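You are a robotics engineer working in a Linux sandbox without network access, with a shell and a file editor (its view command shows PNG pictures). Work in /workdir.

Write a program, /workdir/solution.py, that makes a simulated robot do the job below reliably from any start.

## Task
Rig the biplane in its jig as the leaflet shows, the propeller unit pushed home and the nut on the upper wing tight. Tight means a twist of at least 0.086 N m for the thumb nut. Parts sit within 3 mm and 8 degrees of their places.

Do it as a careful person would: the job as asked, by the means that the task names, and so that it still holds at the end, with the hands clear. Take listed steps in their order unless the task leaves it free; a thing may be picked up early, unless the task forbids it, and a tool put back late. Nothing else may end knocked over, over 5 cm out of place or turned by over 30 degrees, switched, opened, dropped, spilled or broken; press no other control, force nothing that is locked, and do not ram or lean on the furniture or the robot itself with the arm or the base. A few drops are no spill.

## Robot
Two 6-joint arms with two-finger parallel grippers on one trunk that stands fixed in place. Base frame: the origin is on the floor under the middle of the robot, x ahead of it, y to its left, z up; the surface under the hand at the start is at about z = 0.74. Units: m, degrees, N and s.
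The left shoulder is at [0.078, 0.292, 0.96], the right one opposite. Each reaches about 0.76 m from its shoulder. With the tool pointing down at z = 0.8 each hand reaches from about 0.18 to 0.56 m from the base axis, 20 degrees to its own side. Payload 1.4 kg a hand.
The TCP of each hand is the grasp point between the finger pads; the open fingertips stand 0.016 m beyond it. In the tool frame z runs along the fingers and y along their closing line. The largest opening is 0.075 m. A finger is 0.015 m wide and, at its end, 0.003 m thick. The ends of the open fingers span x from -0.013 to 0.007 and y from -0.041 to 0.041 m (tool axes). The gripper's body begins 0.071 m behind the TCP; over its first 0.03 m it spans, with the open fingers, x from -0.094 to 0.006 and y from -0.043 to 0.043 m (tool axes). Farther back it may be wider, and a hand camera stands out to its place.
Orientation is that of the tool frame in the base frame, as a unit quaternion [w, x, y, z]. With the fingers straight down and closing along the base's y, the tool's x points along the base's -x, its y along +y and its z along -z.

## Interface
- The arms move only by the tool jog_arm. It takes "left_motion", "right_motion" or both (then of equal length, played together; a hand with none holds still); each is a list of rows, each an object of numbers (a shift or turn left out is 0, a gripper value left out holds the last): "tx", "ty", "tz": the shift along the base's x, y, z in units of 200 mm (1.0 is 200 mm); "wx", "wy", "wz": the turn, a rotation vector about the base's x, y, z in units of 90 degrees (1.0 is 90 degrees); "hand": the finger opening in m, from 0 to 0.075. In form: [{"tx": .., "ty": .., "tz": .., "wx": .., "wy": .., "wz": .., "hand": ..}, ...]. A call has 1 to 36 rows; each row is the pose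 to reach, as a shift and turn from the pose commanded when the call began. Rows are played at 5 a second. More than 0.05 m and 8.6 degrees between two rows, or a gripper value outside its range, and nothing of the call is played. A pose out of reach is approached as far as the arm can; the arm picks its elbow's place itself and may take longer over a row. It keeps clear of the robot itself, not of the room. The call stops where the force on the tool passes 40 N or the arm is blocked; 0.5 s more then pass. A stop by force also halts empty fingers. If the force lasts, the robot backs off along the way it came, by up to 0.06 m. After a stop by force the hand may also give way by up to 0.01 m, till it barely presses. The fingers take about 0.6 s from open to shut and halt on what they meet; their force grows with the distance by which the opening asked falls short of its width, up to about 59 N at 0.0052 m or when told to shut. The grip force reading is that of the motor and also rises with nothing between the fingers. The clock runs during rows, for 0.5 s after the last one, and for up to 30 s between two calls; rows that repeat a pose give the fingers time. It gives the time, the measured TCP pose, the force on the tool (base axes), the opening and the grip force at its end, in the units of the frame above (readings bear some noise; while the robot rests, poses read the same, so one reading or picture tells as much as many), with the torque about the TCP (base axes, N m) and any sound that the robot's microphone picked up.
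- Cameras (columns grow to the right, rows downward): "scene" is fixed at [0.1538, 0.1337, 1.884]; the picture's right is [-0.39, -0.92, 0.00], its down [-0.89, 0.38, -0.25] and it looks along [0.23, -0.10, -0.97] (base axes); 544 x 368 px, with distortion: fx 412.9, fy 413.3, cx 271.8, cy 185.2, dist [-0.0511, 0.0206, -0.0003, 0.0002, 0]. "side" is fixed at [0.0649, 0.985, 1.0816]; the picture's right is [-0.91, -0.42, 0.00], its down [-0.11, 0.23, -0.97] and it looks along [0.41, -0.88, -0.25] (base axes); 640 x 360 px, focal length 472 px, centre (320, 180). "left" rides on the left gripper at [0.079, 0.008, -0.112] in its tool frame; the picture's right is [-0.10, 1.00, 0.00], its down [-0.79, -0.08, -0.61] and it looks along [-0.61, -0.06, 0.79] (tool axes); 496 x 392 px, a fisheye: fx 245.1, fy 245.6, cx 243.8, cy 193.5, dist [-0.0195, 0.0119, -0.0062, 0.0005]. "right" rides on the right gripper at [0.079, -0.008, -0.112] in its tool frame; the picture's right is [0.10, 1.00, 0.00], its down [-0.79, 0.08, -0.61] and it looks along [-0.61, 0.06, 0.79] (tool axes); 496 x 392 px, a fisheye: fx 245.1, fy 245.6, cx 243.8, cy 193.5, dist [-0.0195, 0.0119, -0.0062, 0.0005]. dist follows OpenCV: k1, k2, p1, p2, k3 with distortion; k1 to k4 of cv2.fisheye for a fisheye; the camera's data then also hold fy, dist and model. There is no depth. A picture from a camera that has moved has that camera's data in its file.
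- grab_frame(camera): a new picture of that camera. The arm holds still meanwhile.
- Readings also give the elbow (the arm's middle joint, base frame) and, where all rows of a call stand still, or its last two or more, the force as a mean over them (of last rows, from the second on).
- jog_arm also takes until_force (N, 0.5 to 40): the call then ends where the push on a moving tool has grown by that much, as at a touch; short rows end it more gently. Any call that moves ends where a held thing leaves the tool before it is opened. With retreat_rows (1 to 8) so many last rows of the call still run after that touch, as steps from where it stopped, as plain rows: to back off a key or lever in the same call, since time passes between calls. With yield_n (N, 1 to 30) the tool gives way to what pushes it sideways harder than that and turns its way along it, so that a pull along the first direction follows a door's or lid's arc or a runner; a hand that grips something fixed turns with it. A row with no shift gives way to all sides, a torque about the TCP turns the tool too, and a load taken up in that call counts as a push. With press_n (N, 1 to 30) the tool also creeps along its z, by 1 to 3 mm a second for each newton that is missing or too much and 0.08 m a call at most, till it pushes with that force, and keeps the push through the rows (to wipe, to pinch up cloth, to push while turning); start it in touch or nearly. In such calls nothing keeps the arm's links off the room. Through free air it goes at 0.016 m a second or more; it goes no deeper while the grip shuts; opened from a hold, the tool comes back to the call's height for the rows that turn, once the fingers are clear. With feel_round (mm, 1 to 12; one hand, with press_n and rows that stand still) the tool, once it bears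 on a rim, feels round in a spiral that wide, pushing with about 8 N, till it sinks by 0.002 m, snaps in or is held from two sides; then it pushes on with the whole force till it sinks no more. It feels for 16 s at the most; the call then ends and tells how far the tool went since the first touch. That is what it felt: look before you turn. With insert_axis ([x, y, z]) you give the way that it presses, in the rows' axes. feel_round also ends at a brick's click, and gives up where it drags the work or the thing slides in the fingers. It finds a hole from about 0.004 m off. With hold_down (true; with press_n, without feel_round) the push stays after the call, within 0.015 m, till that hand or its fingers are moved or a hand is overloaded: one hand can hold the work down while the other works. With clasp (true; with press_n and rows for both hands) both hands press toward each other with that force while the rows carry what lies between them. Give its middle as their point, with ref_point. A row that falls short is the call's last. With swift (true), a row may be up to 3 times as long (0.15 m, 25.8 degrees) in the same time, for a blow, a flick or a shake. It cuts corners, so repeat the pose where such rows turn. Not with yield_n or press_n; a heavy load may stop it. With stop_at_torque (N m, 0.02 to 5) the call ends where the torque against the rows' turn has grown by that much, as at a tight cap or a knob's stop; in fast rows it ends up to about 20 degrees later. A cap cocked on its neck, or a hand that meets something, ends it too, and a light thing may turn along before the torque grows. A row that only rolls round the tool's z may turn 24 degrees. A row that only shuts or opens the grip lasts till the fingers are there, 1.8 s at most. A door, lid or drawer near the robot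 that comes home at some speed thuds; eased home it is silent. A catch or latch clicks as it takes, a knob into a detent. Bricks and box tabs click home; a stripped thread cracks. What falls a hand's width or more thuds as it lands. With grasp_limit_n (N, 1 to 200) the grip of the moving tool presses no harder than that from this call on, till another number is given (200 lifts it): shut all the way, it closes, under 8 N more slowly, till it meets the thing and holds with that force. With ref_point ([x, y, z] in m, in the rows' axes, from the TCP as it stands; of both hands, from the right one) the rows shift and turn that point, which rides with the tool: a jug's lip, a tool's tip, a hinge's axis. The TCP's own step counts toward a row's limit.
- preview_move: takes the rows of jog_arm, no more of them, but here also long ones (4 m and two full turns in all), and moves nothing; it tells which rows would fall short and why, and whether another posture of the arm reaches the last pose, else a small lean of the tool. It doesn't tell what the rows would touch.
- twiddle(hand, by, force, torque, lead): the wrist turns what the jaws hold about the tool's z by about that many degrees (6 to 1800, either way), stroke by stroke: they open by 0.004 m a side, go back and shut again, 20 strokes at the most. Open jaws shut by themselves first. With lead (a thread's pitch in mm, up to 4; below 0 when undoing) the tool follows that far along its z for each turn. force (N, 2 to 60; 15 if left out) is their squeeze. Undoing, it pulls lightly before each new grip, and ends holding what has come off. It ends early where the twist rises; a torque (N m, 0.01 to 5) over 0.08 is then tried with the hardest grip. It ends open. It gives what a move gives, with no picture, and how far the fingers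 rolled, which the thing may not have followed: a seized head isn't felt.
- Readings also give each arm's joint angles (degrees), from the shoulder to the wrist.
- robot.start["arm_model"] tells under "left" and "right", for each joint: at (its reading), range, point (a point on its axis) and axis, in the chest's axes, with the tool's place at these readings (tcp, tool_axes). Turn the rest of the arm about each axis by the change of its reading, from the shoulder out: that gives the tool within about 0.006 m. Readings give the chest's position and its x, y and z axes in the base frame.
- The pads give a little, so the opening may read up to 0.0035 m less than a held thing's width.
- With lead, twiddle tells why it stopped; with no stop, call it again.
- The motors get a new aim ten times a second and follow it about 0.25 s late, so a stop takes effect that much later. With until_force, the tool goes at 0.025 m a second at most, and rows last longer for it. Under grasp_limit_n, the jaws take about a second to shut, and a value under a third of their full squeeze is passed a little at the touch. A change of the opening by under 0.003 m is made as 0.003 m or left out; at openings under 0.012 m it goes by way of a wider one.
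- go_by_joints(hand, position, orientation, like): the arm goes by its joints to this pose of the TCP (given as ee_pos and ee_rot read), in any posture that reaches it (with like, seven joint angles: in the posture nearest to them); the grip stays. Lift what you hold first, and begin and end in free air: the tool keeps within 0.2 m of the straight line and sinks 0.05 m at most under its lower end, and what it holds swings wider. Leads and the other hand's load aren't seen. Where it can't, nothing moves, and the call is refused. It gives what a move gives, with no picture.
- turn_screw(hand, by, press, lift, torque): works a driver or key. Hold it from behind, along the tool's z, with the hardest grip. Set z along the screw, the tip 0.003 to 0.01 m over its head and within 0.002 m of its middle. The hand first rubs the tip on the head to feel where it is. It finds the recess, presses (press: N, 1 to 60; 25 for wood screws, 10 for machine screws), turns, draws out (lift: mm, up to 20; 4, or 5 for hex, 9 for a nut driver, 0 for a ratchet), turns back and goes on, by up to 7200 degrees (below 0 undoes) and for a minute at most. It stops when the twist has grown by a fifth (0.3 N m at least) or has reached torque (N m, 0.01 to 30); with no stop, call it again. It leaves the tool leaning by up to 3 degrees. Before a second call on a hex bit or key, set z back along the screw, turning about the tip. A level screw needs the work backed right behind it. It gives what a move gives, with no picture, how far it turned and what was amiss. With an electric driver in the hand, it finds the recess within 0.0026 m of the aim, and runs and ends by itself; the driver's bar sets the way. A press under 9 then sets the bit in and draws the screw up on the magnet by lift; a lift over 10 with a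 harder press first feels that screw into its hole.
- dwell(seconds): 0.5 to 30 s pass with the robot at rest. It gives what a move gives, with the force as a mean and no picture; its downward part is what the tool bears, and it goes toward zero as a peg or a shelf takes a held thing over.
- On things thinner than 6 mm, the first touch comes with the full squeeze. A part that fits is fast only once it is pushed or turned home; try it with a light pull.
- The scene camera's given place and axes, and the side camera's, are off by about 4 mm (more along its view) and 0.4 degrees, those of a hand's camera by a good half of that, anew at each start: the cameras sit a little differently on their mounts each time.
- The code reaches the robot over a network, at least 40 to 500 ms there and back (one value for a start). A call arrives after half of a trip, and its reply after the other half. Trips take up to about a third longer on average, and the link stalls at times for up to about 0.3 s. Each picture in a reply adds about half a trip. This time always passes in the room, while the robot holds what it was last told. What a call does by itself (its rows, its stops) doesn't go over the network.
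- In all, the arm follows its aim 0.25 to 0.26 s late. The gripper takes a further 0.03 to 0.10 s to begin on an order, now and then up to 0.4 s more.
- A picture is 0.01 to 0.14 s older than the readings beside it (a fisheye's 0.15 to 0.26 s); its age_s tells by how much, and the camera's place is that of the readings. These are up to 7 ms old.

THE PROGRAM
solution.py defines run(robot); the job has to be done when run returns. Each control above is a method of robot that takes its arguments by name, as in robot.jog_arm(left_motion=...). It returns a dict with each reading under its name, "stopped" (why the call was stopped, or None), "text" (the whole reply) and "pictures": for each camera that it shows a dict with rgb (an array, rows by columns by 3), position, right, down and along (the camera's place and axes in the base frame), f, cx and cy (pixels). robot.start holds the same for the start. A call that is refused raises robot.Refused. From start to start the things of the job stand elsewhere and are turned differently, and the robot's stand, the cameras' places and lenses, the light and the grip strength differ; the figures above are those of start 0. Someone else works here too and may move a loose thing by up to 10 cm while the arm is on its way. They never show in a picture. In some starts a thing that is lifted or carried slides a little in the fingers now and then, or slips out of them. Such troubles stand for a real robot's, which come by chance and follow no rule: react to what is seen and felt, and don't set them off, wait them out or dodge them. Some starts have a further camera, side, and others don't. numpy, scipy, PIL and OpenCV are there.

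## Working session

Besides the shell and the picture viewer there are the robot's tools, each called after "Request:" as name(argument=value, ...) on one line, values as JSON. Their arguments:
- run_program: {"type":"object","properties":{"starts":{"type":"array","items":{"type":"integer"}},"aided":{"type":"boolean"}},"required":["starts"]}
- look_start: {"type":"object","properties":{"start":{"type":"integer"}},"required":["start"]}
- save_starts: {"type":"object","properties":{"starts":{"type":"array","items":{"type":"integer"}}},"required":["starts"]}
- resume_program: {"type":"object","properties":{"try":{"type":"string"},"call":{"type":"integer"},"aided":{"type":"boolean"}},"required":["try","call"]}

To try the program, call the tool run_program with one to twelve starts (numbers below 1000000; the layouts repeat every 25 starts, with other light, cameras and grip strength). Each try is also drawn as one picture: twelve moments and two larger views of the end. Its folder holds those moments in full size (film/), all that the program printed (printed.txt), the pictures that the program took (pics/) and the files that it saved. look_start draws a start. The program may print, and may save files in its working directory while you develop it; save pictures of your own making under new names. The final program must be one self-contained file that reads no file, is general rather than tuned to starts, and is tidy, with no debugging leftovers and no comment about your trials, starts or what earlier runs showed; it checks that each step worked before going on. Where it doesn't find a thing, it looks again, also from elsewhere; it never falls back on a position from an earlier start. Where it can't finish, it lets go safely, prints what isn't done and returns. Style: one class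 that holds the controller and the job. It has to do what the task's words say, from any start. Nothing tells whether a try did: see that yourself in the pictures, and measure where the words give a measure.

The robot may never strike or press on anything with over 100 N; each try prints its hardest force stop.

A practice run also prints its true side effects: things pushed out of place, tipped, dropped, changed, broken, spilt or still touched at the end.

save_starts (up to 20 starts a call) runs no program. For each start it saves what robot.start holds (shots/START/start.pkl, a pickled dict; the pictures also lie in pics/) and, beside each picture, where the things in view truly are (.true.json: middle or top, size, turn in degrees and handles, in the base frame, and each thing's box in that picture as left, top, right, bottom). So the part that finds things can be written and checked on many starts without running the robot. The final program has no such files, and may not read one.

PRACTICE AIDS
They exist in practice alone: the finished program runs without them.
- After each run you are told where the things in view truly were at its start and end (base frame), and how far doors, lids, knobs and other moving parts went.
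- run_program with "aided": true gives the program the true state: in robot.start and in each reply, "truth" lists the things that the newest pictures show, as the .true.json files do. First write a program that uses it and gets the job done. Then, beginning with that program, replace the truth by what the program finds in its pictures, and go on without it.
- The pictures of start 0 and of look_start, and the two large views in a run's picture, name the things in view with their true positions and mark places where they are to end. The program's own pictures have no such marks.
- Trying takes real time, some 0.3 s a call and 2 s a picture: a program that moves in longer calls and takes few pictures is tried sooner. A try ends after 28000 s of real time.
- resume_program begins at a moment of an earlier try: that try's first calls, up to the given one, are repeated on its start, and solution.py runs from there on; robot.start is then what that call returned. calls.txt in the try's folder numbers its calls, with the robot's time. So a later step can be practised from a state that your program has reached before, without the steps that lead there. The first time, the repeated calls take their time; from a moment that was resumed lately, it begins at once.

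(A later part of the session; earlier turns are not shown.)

```bash
cd /workdir && ls -la . src lib tools && wc -l src/*.py
```

```text
.:
total 140
drwxr-xr-x 10 agent agent  4096 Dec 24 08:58 .
drwxr-xr-x 22 root  root   4096 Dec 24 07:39 ..
-rw-r--r--  1 agent agent   372 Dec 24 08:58 build.py
-rw-r--r--  1 agent agent  3358 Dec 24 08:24 fit.json
drwxr-xr-x  3 agent agent  4096 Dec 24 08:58 lib
drwxr-xr-x  2 agent agent  4096 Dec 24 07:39 pics
drwxr-xr-x 14 agent agent  4096 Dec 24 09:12 runs
drwxr-xr-x 32 agent agent  4096 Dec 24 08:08 shots
-rw-r--r--  1 agent agent 88801 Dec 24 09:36 solution.py
drwxr-xr-x  2 agent agent  4096 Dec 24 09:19 src
drwxr-xr-x  3 agent agent  4096 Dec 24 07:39 start0
drwxr-xr-x  2 agent agent  4096 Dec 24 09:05 tools
drwxr-xr-x  2 agent agent  4096 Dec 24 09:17 v

lib:
total 148
drwxr-xr-x  3 agent agent  4096 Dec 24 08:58 .
drwxr-xr-x 10 agent agent  4096 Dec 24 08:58 ..
drwxr-xr-x  2 agent agent  4096 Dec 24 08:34 __pycache__
-rw-r--r--  1 agent agent  8465 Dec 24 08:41 ba.py
-rw-r--r--  1 agent agent  2830 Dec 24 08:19 cam.py
-rw-r--r--  1 agent agent 85133 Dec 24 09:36 core.py
-rw-r--r--  1 agent agent  2766 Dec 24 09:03 dbg.py
-rw-r--r--  1 agent agent  3978 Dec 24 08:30 dev.py
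-rw-r--r--  1 agent agent  2252 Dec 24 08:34 kin.py
-rw-r--r--  1 agent agent  3129 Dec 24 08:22 models.py
-rw-r--r--  1 agent agent  4600 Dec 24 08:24 models2.py
-rw-r--r--  1 agent agent   930 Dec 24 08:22 shapes.py
-rw-r--r--  1 agent agent  8120 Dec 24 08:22 vis.py

src:
total 112
drwxr-xr-x  2 agent agent  4096 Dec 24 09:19 .
drwxr-xr-x 10 agent agent  4096 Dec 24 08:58 ..
-rw-r--r--  1 agent agent  6727 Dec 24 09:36 a_geometry.py
-rw-r--r--  1 agent agent 12519 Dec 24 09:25 b_models.py
-rw-r--r--  1 agent agent 13284 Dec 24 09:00 c_vision.py
-rw-r--r--  1 agent agent  3864 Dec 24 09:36 d_kit.py
-rw-r--r--  1 agent agent 19596 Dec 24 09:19 e_sense.py
-rw-r--r--  1 agent agent 11291 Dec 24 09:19 f_move.py
-rw-r--r--  1 agent agent 13664 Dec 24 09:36 g_hold.py
-rw-r--r--  1 agent agent  4188 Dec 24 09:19 h_job.py
-rw-r--r--  1 agent agent  3668 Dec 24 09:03 z_dev.py

tools:
total 48
drwxr-xr-x  2 agent agent 4096 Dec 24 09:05 .
drwxr-xr-x 10 agent agent 4096 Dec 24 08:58 ..
-rw-r--r--  1 agent agent  289 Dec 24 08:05 crop.py
-rw-r--r--  1 agent agent 2681 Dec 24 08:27 kfit.py
-rw-r--r--  1 agent agent  635 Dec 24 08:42 lay.py
-rw-r--r--  1 agent agent  874 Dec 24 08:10 mont.py
-rw-r--r--  1 agent agent 1593 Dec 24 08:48 plot.py
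-rw-r--r--  1 agent agent 4428 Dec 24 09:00 refit.py
-rw-r--r--  1 agent agent  972 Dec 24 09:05 sn.py
-rw-r--r--  1 agent agent  819 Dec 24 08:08 truths.py
-rw-r--r--  1 agent agent  853 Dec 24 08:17 zoom.py
  184 src/a_geometry.py
  256 src/b_models.py
  244 src/c_vision.py
   61 src/d_kit.py
  347 src/e_sense.py
  177 src/f_move.py
  207 src/g_hold.py
   74 src/h_job.py
  109 src/z_dev.py
 1659 total
```

```bash
cd /workdir && cat src/a_geometry.py src/b_models.py
```

```text
"""Rigs the wooden biplane in its jig.

Every thing on the bench has a small model made of convex solids.  One Kalman
filter holds the poses of all things and the errors of both arms and is fed
with the models' edges as found in the pictures.  Grips, views and paths are
planned on a height map, and the soft joints are nudged until a part stands
over its seat.  Lengths are in m and angles in rad, but the models are in mm.
"""
import itertools
from types import SimpleNamespace as Bag

import cv2
import numpy as np
from scipy.spatial import ConvexHull, cKDTree
from scipy.spatial.transform import Rotation

MM, DEG = 1e-3, np.pi / 180
X, Y, Z = np.eye(3)
HANDS = ("left", "right")
OTHER = {"left": "right", "right": "left"}


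# ---------------------------------------------------------------- geometry

def norm(v):
    return np.linalg.norm(v, axis=-1)


def unit(v):
    return v / (norm(v)[..., None] + 1e-12)


def skew(v):
    """The matrices of the cross product with v."""
    v = np.asarray(v, float)
    m = np.zeros(v.shape + (3,))
    m[..., 2, 1], m[..., 0, 2], m[..., 1, 0] = v[..., 0], v[..., 1], v[..., 2]
    return m - m.swapaxes(-1, -2)


def pose(place=(0, 0, 0), turn=(0, 0, 0)):
    """Poses (4 by 4) from places and rotation vectors."""
    place, turn = np.broadcast_arrays(np.asarray(place, float), np.asarray(turn, float))
    angle = np.sqrt((turn * turn).sum(-1))[..., None, None] + 1e-12
    k = skew(turn) / angle
    m = np.zeros(place.shape[:-1] + (4, 4))
    m[..., :3, :3] = np.eye(3) + np.sin(angle) * k + (1 - np.cos(angle)) * (k @ k)
    m[..., :3, 3], m[..., 3, 3] = place, 1
    return m


def turned(axis, angle):
    return pose(turn=np.multiply.outer(angle, axis))


def from_axes(x, y, z, place):
    m = pose(place + 0 * x)
    m[..., :3, :3] = np.stack([x, y, z], -1)
    return m


def upright(up):
    """The shortest turn that points a direction upward."""
    axis = np.cross(unit(np.array(up, float)), Z)
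    return turned(unit(axis) if norm(axis) > 1e-6 else X, np.arctan2(norm(axis), unit(np.array(up, float))[2]))


def inverse(m):
    out = np.zeros(m.shape)
    out[..., :3, :3] = m[..., :3, :3].swapaxes(-1, -2)
    out[..., :3, 3:] = -out[..., :3, :3] @ m[..., :3, 3:]
    out[..., 3, 3] = 1
    return out


def apply(m, points):
    """Points (n by 3) or one point, moved by one pose or by many."""
    points = np.asarray(points, float)
    if points.ndim == 1:
        return m[..., :3, :3] @ points + m[..., :3, 3]
    return points @ m[..., :3, :3].swapaxes(-1, -2) + m[..., None, :3, 3]


def rotvec(m):
    return Rotation.from_matrix(m[..., :3, :3]).as_rotvec()


def shifted(m, step):
    """The pose m, shifted and turned about its own origin by six numbers."""
    out = pose(turn=step[..., 3:]) @ m
    out[..., :3, 3] = m[..., :3, 3] + step[..., :3]
    return out


def difference(to, start):
    """The six numbers that take one pose to another."""
    return np.r_[to[:3, 3] - start[:3, 3], rotvec(to @ inverse(start))]


def lever(point):
    """Takes a shift and turn about the origin to the same about a point."""
    m = np.eye(6)
    m[:3, 3:] = -skew(point)
    return m


def pick(u, count):
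    """Whole numbers under a count from numbers between -1 and 1."""
    return np.minimum((u + 1) / 2 * count, count - 1).astype(int)


def six(shift, turn):
    """Six numbers from shifts in mm and turns in degrees."""
    return np.r_[np.broadcast_to(shift, 3) * MM, np.broadcast_to(turn, 3) * DEG]


# -------------------------------------------------------------------- arms

UPPER_ARM, FOREARM, WRIST, TOOL = 0.264, (0.245, 0.06), 0.074, (0.1664, 0.044)
JOINT_PLACES = [(0, 0, 0), (0.02, 0, 0), (0, 0, UPPER_ARM), (FOREARM[0], 0, FOREARM[1]), (WRIST, 0, 0), (0, 0, 0)]
JOINT_AXES = np.array([Z, Y, Y, Y, Z, X])
JOINT_SIGNS = {"left": np.array([-1, 1, 1, 1, 1, -1]), "right": np.array([1, 1, 1, 1, -1, 1])}
JOINT_LOW = np.array([-110, -70, -63, -85, -78, -115]) * DEG
JOINT_HIGH = np.array([110, 110, 78, 85, 78, 115]) * DEG
FLANGE = pose((TOOL[0], 0, -TOOL[1]), 90 * DEG * Y)
STIFFNESS = np.array([80, 80, 80, 10, 10, 10.0])
DEAD_BAND = np.array([0.45, 1.4, 0.9, 1.15, 1.1, 0.8]) * DEG
PULSE = np.array([0.95, 2.6, 1.5, 1.5, 1.55, 1.15]) * DEG
PULSE_GAIN = np.array([0.38, 0.7, 0.45, 0.42, 0.45, 0.42])
SCATTER = np.array([0.06, 0.2, 0.22, 0.12, 0.07, 0.07]) * DEG


def links(base, q):
    """The frames of the six links and of the tool."""
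    out = [base]
    for j in range(6):
        out.append(out[-1] @ pose(JOINT_PLACES[j], q[..., j, None] * JOINT_AXES[j]))
    return np.stack(out[1:] + [out[-1] @ FLANGE], -3)


def screws(frames):
    """How the tool moves about the origin with each joint (6 by 6)."""
    axes = (frames[..., :6, :3, :3] @ JOINT_AXES[:, :, None])[..., 0]
    return np.concatenate([np.cross(frames[..., :6, :3, 3], axes), axes], -1).swapaxes(-1, -2)


def weight_torques(frames):
    """What the arm's own weight asks of each joint."""
    masses = [(0, 0, 0, 0), (1.3, 0, 0, 0.13), (1.0, 0.12, 0, 0.03), (0.45, 0.04, 0, 0.02), (0.4, 0.02, 0, 0.02), (0.8, 0.075, 0, -0.005)]
    twists, total, out = screws(frames), 0, []
    for j in reversed(range(6)):
        force = -9.81 * masses[j][0] * Z
        moment = np.cross(apply(frames[..., j, :, :], masses[j][1:]), force)
        total = total + np.concatenate([force + 0 * moment, moment], -1)
        out.append((twists[..., j] * total).sum(-1))
    return np.stack(out[::-1], -1)


def joints_for(base, tool):
    """The joint angles of tool poses; out of reach the elbow's is beyond its range."""
    m = inverse(base) @ tool
    wrist = m[..., :3, 3] - TOOL[0] * m[..., :3, 2] - TOOL[1] * m[..., :3, 0]
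    q1 = np.arctan2(wrist[..., 1], wrist[..., 0])
    m = turned(Z, -q1) @ m
    along, across = m[..., :3, 2], m[..., :3, 1]
    q5 = np.arcsin(np.clip(along[..., 1], -1, 1))
    pitch = np.arctan2(-along[..., 2], along[..., 0])
    sin, cos = np.sin(pitch), np.cos(pitch)
    level = across[..., 1] * np.cos(q5) - (across[..., 0] * cos - across[..., 2] * sin) * np.sin(q5)
    q6 = np.arctan2(across[..., 0] * sin + across[..., 2] * cos, level)
    r = np.hypot(wrist[..., 0], wrist[..., 1]) - JOINT_PLACES[1][0] - WRIST * cos
    z = wrist[..., 2] + WRIST * sin
    forearm = np.hypot(*FOREARM)
    bend = np.arccos(np.clip((r * r + z * z - UPPER_ARM**2 - forearm**2) / (2 * UPPER_ARM * forearm), -1, 1))
    q2 = np.arctan2(r, z) - np.arctan2(forearm * np.sin(bend), UPPER_ARM + forearm * np.cos(bend))
    q3 = bend - np.arctan2(*FOREARM)
    return np.stack([q1, q2, q3, pitch - q2 - q3, q5, q6], -1)


def joint_room(q):
    """How far the joints are from the nearest end of a range."""
    return np.minimum(q - JOINT_LOW, JOINT_HIGH - q).min(-1)


# ------------------------------------------------------------------ models

PAINTS = dict(
    green=(100, 140, 112), mdf=(200, 145, 85), burnt=(62, 34, 20), grey=(66, 66, 74), red=(205, 62, 55),
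    cream=(240, 235, 210), blue=(52, 92, 190), birch=(215, 180, 120), walnut=(130, 75, 35), yellow=(225, 195, 40),
    steel=(190, 190, 195), orange=(225, 110, 35), black=(40, 40, 42), hole=(30, 22, 20), paper=(225, 222, 215),
    robot=(80, 77, 77))
BOTH = (-1, 1)


def hull(points, paint, side=None, axis=2):
    """A convex solid; its faces that don't look along the axis may have another paint."""
    return np.array(points, float), paint, side, axis


def prism(outline, a, b, paint, side=None, axis=2):
    return hull([np.insert(np.array(p, float), axis, h) for h in (a, b) for p in outline], paint, side, axis)


def box(x0, x1, y0, y1, z0, z1, paint, side=None, axis=2):
    return hull(list(itertools.product((x0, x1), (y0, y1), (z0, z1))), paint, side, axis)


def ring(u, v, r, n=12):
    return [(u + r * np.cos(a), v + r * np.sin(a)) for a in (np.arange(n) + 0.5) * 2 * np.pi / n]


def oblong(u, v, du, dv):
    return [(u + i * du, v + j * dv) for i in BOTH for j in BOTH]


def mirrored(outline):
    return [(u, k * v) for u, v in outline for k in BOTH]


def rod(u, v, r, a, b, paint, axis=2, n=8):
    return prism(ring(u, v, r, n), a, b, paint, None, axis)


def mark(outline, level, paint, axis=2):
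    """A patch of paint, or a hole's mouth, on a face."""
    return prism(outline, level - 0.03, level + 0.03, paint, "flat", axis)


def bench():
    return [box(-150, 332, -469, 488.6, -25, 0, "green")]


def jig():
    plate, top, post, thick, wide, notch, ears = 8.9, 44.7, 80, 3, 16, 58.6, 63.7
    solids = [box(-68, 135.3, -109.7, 109.7, 0, plate, "mdf"),
              box(post - thick, post + thick, -wide, wide, plate, notch, "mdf", "burnt", 0)]
    for k in BOTH:
        solids += [box(-24, 24, k * 50, k * 60, plate, top, "mdf", "burnt", 1),
                   rod(-12, k * 55, 1.8, top, 51.7, "steel"),
                   prism([(k * 5.9, notch), (k * wide, notch), (k * wide, ears), (k * 10.3, ears)], post - thick, post + thick, "mdf", "burnt", 0)]
        solids += [mark(ring(0, 26.8, 9.1, 14), k * y, "burnt", 1) for y in (50, 60)]
        solids += [mark(ring(x, k * 100, 3.2, 8), plate, "steel") for x in (-58.2, 125.9)]
    return solids


def rack():
    x0, x1, plate = -32.8, 201.3, 4.9
    return [box(x0, x1, -69.8, 69.8, 0, plate, "grey")] + [box(x0, x1, k * 32, k * 40, plate, 14.7, "grey") for k in BOTH]


def stand():
    plate, x0, x1, wide, top = 4.7, -26.8, -18.8, 22, 43.6
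    solids = [box(-90.8, 79.1, -46, 46, 0, plate, "grey"), box(x0, x1, -wide, wide, plate, top, "grey"),
              box(54.1, 60, -16, 16, plate, 58.4, "grey")]
    for k in BOTH:
        solids += [box(x0, x1, k * 13.9, k * wide, top, 50.6, "grey"), mark(ring(-10.9, k * 32.1, 3.2, 8), plate, "steel")]
    return solids


def tray():
    plate = 5
    return [box(-154.8, 44.7, -67.7, 67.7, 0, plate, "grey"), box(-15, 15, -56, 56, plate, 15.5, "grey"),
            box(-133.8, -115.8, -8.8, 8.8, plate, 19.6, "grey"), box(-113.8, -104, -4.8, 4.8, plate, 24.7, "grey")]


def leaflet():
    return [prism([(x + k, z) for x, z in ((-68, 0), (15, 290)) for k in (0, 3)], -211, 211, "paper", None, 1)]


def wing_outline():
    return mirrored([(-26, 128), (-20, 136.8), (-6, 140), (14.1, 137.7), (26, 129.7)])


def lower_wing():
    top, middle, span, long, inner, socket = 4, -2, 95.8, 11.5, 7.8, 10.9
    solids = [prism(wing_outline(), 0, top, "red")]
    for k in BOTH:
        solids += [box(-22, 18.2, k * 13.9, k * 17.1, top, 8, "burnt"),
                   prism(oblong(middle, k * span, long, 5), top, socket, "burnt"),
                   mark(oblong(-12, k * 55, 2, 2), top, "hole")]
        solids += [mark(oblong(middle + j * (long + inner) / 2, k * span, (long - inner) / 2, 2.1), socket, "birch") for j in BOTH]
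    return solids


def upper_wing():
    top = 4
    solids = [prism(wing_outline(), 0, top, "cream")]
    for k in BOTH:
        solids += [mark(oblong(k * 9, 0, 2, 2), top, "hole"), mark(oblong(0, k * 95.8, 10.3, 1.8), top, "hole"),
                   mark([(-24, k * 48.5), (-24, k * 59.8), (24, k * 79.5), (24, k * 68)], top, "red")]
    return solids


def tailplane():
    top = 3
    return [prism(mirrored([(-19, 16.3), (-12.2, 46), (-2.2, 54), (11.8, 54), (19, 46)]), 0, top, "red"),
            mark(oblong(0, 0, 6.4, 1.6), top, "hole")] + [mark(oblong(k * 13, 0, 1.6, 1.6), top, "hole") for k in BOTH]


def fuselage():
    nose, waist, boom, end, wide, slim, top, belly, under, chin = -55.2, 40, 75.6, 137.7, 13, 7.4, 28.2, -5, 13.1, -4.5
    axle, low, track = -40.4, -23.7, 31.9
    sides = [[(nose, 0), (waist, 0), (waist, top), (-32, top), (nose, 25.3)],
             [(nose, 0), (nose, chin), (-29, belly), (-26.5, 0)],
             [(26.5, 0), (30, belly), (waist, belly), (waist, 0)]]
    solids = [prism(outline, -wide, wide, "blue", None, 1) for outline in sides]
    solids += [hull([(x, k * w, z) for x, w, z0 in ((waist, wide, belly), (boom, slim, under)) for k in BOTH for z in (z0, top)], "blue"),
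               box(boom, end, -slim, slim, under, top, "blue"),
               rod(-11, 0, 2.2, top, 64, "steel"), rod(7, 0, 2, top, 56, "birch"),
               mark(ring(31.4, 0, 7.9, 14), top, "grey"), mark(oblong(118.5, 0, 5.1, 1.5), top, "hole"),
               mark(oblong(0, 11, 6.6, 7.2), nose, "hole", 0)]
    for k in BOTH:
        solids += [rod(118.5 + k * 13, 0, 1.6, top, 32, "birch", n=6), mark(oblong(-6.7, 11.5, 46.5, 1.7), k * wide, "cream", 1),
                   rod(axle, low, 13.8, k * (track - 2.1), k * (track + 2.1), "black", 1, 14),
                   mark(ring(axle, low, 8, 10), k * (track + 2.1), "cream", 1),
                   prism([(k * 4, chin), (k * 7.5, chin), (k * (track - 2.1), low + 3.6), (k * (track - 2.1), low)], axle - 4.3, axle + 4.3, "walnut", None, 0)]
    return solids


def strut():
    tab, wide, waist, foot, lower, upper, head = 7.8, 11.4, 6, 7.5, 24.8, 41.8, 54.6
    pieces = [[(6, 0), (tab, 2), (tab, foot)], [(wide, foot), (wide, 16), (waist, lower)], [(waist, lower), (waist, upper)],
              [(waist, upper), (wide, 51.2), (wide, head)], [(tab, head), (tab, 57.4), (6, 60)]]
    return [prism([(k * w, z) for w, z in piece for k in BOTH], -1.5, 1.5, "walnut", "burnt", 1) for piece in pieces]


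def fin():
    root, half = 15.9, 1.5
    return [prism([(-13.5, root), (-5.1, 40.6), (4, 50.7), (16.1, 49.9), (21.3, 36), (18.5, root)], -half, half, "cream", None, 1),
            box(-6, 6, -half, half, 0, root, "cream")] + [mark(oblong(10.9, 32.4, 3.2, 14.6), k * half, "red", 1) for k in BOTH]


def propeller():
    front = -21
    blades = [hull([(-28 + i * dx + j * 0.8, k * y, k * i * dz) for y, dx, dz in ((3, 1.5, 3), (24, 2, 5), (48, 1, 2.5)) for i in BOTH for j in BOTH], "orange")
              for k in BOTH]
    return [box(front, 0, -10.5, 10.5, -10, 10, "steel"), box(0, 12.8, -6, 6, -6, 6, "birch", "burnt"),
            rod(0, 0, 4.1, -33, front, "orange", 0, 10)] + blades


def pylon():
    top = 22
    return [prism([(i * x, j * y) for x, y in ((17, 4.4), (15.4, 6)) for i in BOTH for j in BOTH], 0, top, "birch")] + [
        mark(oblong(k * 9, 0, 2.3, 2.3), z, "hole") for k in BOTH for z in (0, top)]


def nut():
    top = 13
    return [rod(0, 0, 9.5, 0, top, "yellow", n=20)] + [mark(ring(0, 0, 2, 8), z, "hole") for z in (0, top)]


def finger(k, *corners):
    """A piece of a finger from corners (x, inner y, outer y, z)."""
    return hull([(x, k * y, z) for x, inner, outer, z in corners for y in (inner, outer)], "robot")


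FINGER_RIMS = [[(-6, 0.2, 14), (-13.6, 0.2, 5.4), (-17.8, 0.1, 0), (-46, 2.4, -27.2)],
               [(6.6, 24.5, -53.2), (6.4, 11.2, -21.1), (5.9, 7.3, -9.2), (6.7, 2.5, 13.9)]]


def robot_pieces():
    """Each piece of an arm: its link (6 is the tool), its jaw, the spacing of its skin, its solids."""
    pieces = []
    for k in BOTH:
        pieces += [(6, k, 2.5, [finger(k, (7, 0, 3, 16), (-6, 0, 3, 16), (7, 0, 5.8, 0), (-18.5, 0, 5, 0))]),
                   (6, k, 6, [finger(k, (7, 0, 5.8, 0), (-18.5, 0, 5, 0), (7, 0, 14.5, -28), (-48, 2, 11, -28))]),
                   (6, k, 14, [finger(k, (8, 0, 14.5, -28), (-48, 2, 11, -28), (8, 6, 27, -56), (-94, 6, 22, -42), (-94, 6, 33, -66), (0, 6, 30, -66))])]
    camera = prism([(88, -105), (70, -119), (84, -137), (102, -123)], -19, 19, "robot", None, 1)
    return pieces + [(6, 0, 14, [box(-94, 7, -43, 43, -95, -57, "robot")]), (6, 0, 7, [camera]),
                     (6, 0, 12, [box(-15, 80, -10, 10, -133, -118, "robot")]), (6, 0, 24, [rod(-44, 0, 33, -195, -95, "robot")]),
                     (3, 0, 30, [box(-35, 105, -38, 38, -35, 75, "robot")]),
                     (2, 0, 40, [prism([(-35, -35), (-35, 35), (50, 95), (245, 95), (245, 25), (40, -35)], -40, 40, "robot", None, 1)]),
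                     (1, 0, 50, [box(-38, 38, -48, 48, 60, 295, "robot")])]


def skin_of(corners, spacing):
    """Points all over a convex solid."""
    points = []
    for triangle in corners[ConvexHull(corners).simplices]:
        n = int(2 * norm(triangle - np.roll(triangle, 1, 0)).max() / spacing) + 1
        i, j = np.triu_indices(n + 1)
        points.append(np.c_[i, j - i, n - j] / n @ triangle)
    points = np.vstack(points)
    order = np.argsort(-norm(points - corners.mean(0)))
    tree, taken, kept = cKDTree(points), np.zeros(len(points), bool), []
    for i in order:
        if not taken[i]:
            kept.append(i)
            taken[tree.query_ball_point(points[i], 0.75 * spacing)] = True
    return points[kept]


def build(solids, spacing=None):
    """Faces, edges and, given a spacing, skin points of a model."""
    shape = Bag(solids=[], paints=[], spacing=spacing and spacing * MM)
    corners, planes, edges, flat, skin = [], [], [], [], []
    for points, paint, side, axis in solids:
        points, own = points * MM, []
        for plane in ConvexHull(points).equations:
            if not any(plane[:3] @ other[:3] > 0.99999 for other in own):
                own.append(plane)
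        own = np.array(own)
        on = np.abs(points @ own[:, :3].T + own[:, 3]) < 2e-6
        for a, b in itertools.combinations(range(len(own)), 2):
            shared = np.flatnonzero(on[:, a] & on[:, b])
            if len(shared) > 1:
                along = points[shared] @ np.cross(own[a, :3], own[b, :3])
                i, j = shared[along.argmin()], shared[along.argmax()]
                if norm(points[i] - points[j]) > 0.4 * MM:
                    edges.append((len(corners) + i, len(corners) + j, len(planes) + a, len(planes) + b))
        shape.paints += [side if side in PAINTS and abs(plane[axis]) < 0.9 else paint for plane in own]
        shape.solids.append(Bag(faces=slice(len(planes), len(planes) + len(own)), points=points, flat=side == "flat"))
        flat += [side == "flat"] * len(own)
        corners += list(points)
        planes += list(own)
        if spacing and side != "flat":
            skin += [(point, paint) for point in skin_of(points, shape.spacing)]
    shape.corners, shape.edges, planes = np.array(corners), np.array(edges), np.array(planes)
    shape.normals, shape.offsets = planes[:, :3], -planes[:, 3]
    shape.colours = np.array([PAINTS[paint] for paint in shape.paints], float)
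    first, second = shape.edges[:, 2:].T
    shape.sharp = ((shape.normals[first] * shape.normals[second]).sum(1) < 0.8) & ~np.array(flat)[first]
    shape.centres = np.array([(s.points.min(0) + s.points.max(0)) / 2 for s in shape.solids])
    shape.radii = np.array([norm(s.points - c).max() for s, c in zip(shape.solids, shape.centres)])
    shape.middle = (shape.corners.min(0) + shape.corners.max(0)) / 2
    shape.radius = norm(shape.corners - shape.middle).max()
    shape.skin, shape.skin_paints = np.array([point for point, _ in skin]), np.array([paint for _, paint in skin])
    return shape




def touches(shape, points, margin):
    """Which points lie within a margin of a model."""
    flat, found = points.reshape(-1, 3), np.zeros(points.size // 3, bool)
    near = np.flatnonzero(((flat > shape.corners.min(0) - margin) & (flat < shape.corners.max(0) + margin)).all(1))
    for solid in shape.solids:
        if not solid.flat:
            found[near] |= (flat[near] @ shape.normals[solid.faces].T < shape.offsets[solid.faces] + margin).all(1)
    return found.reshape(points.shape[:-1])
```

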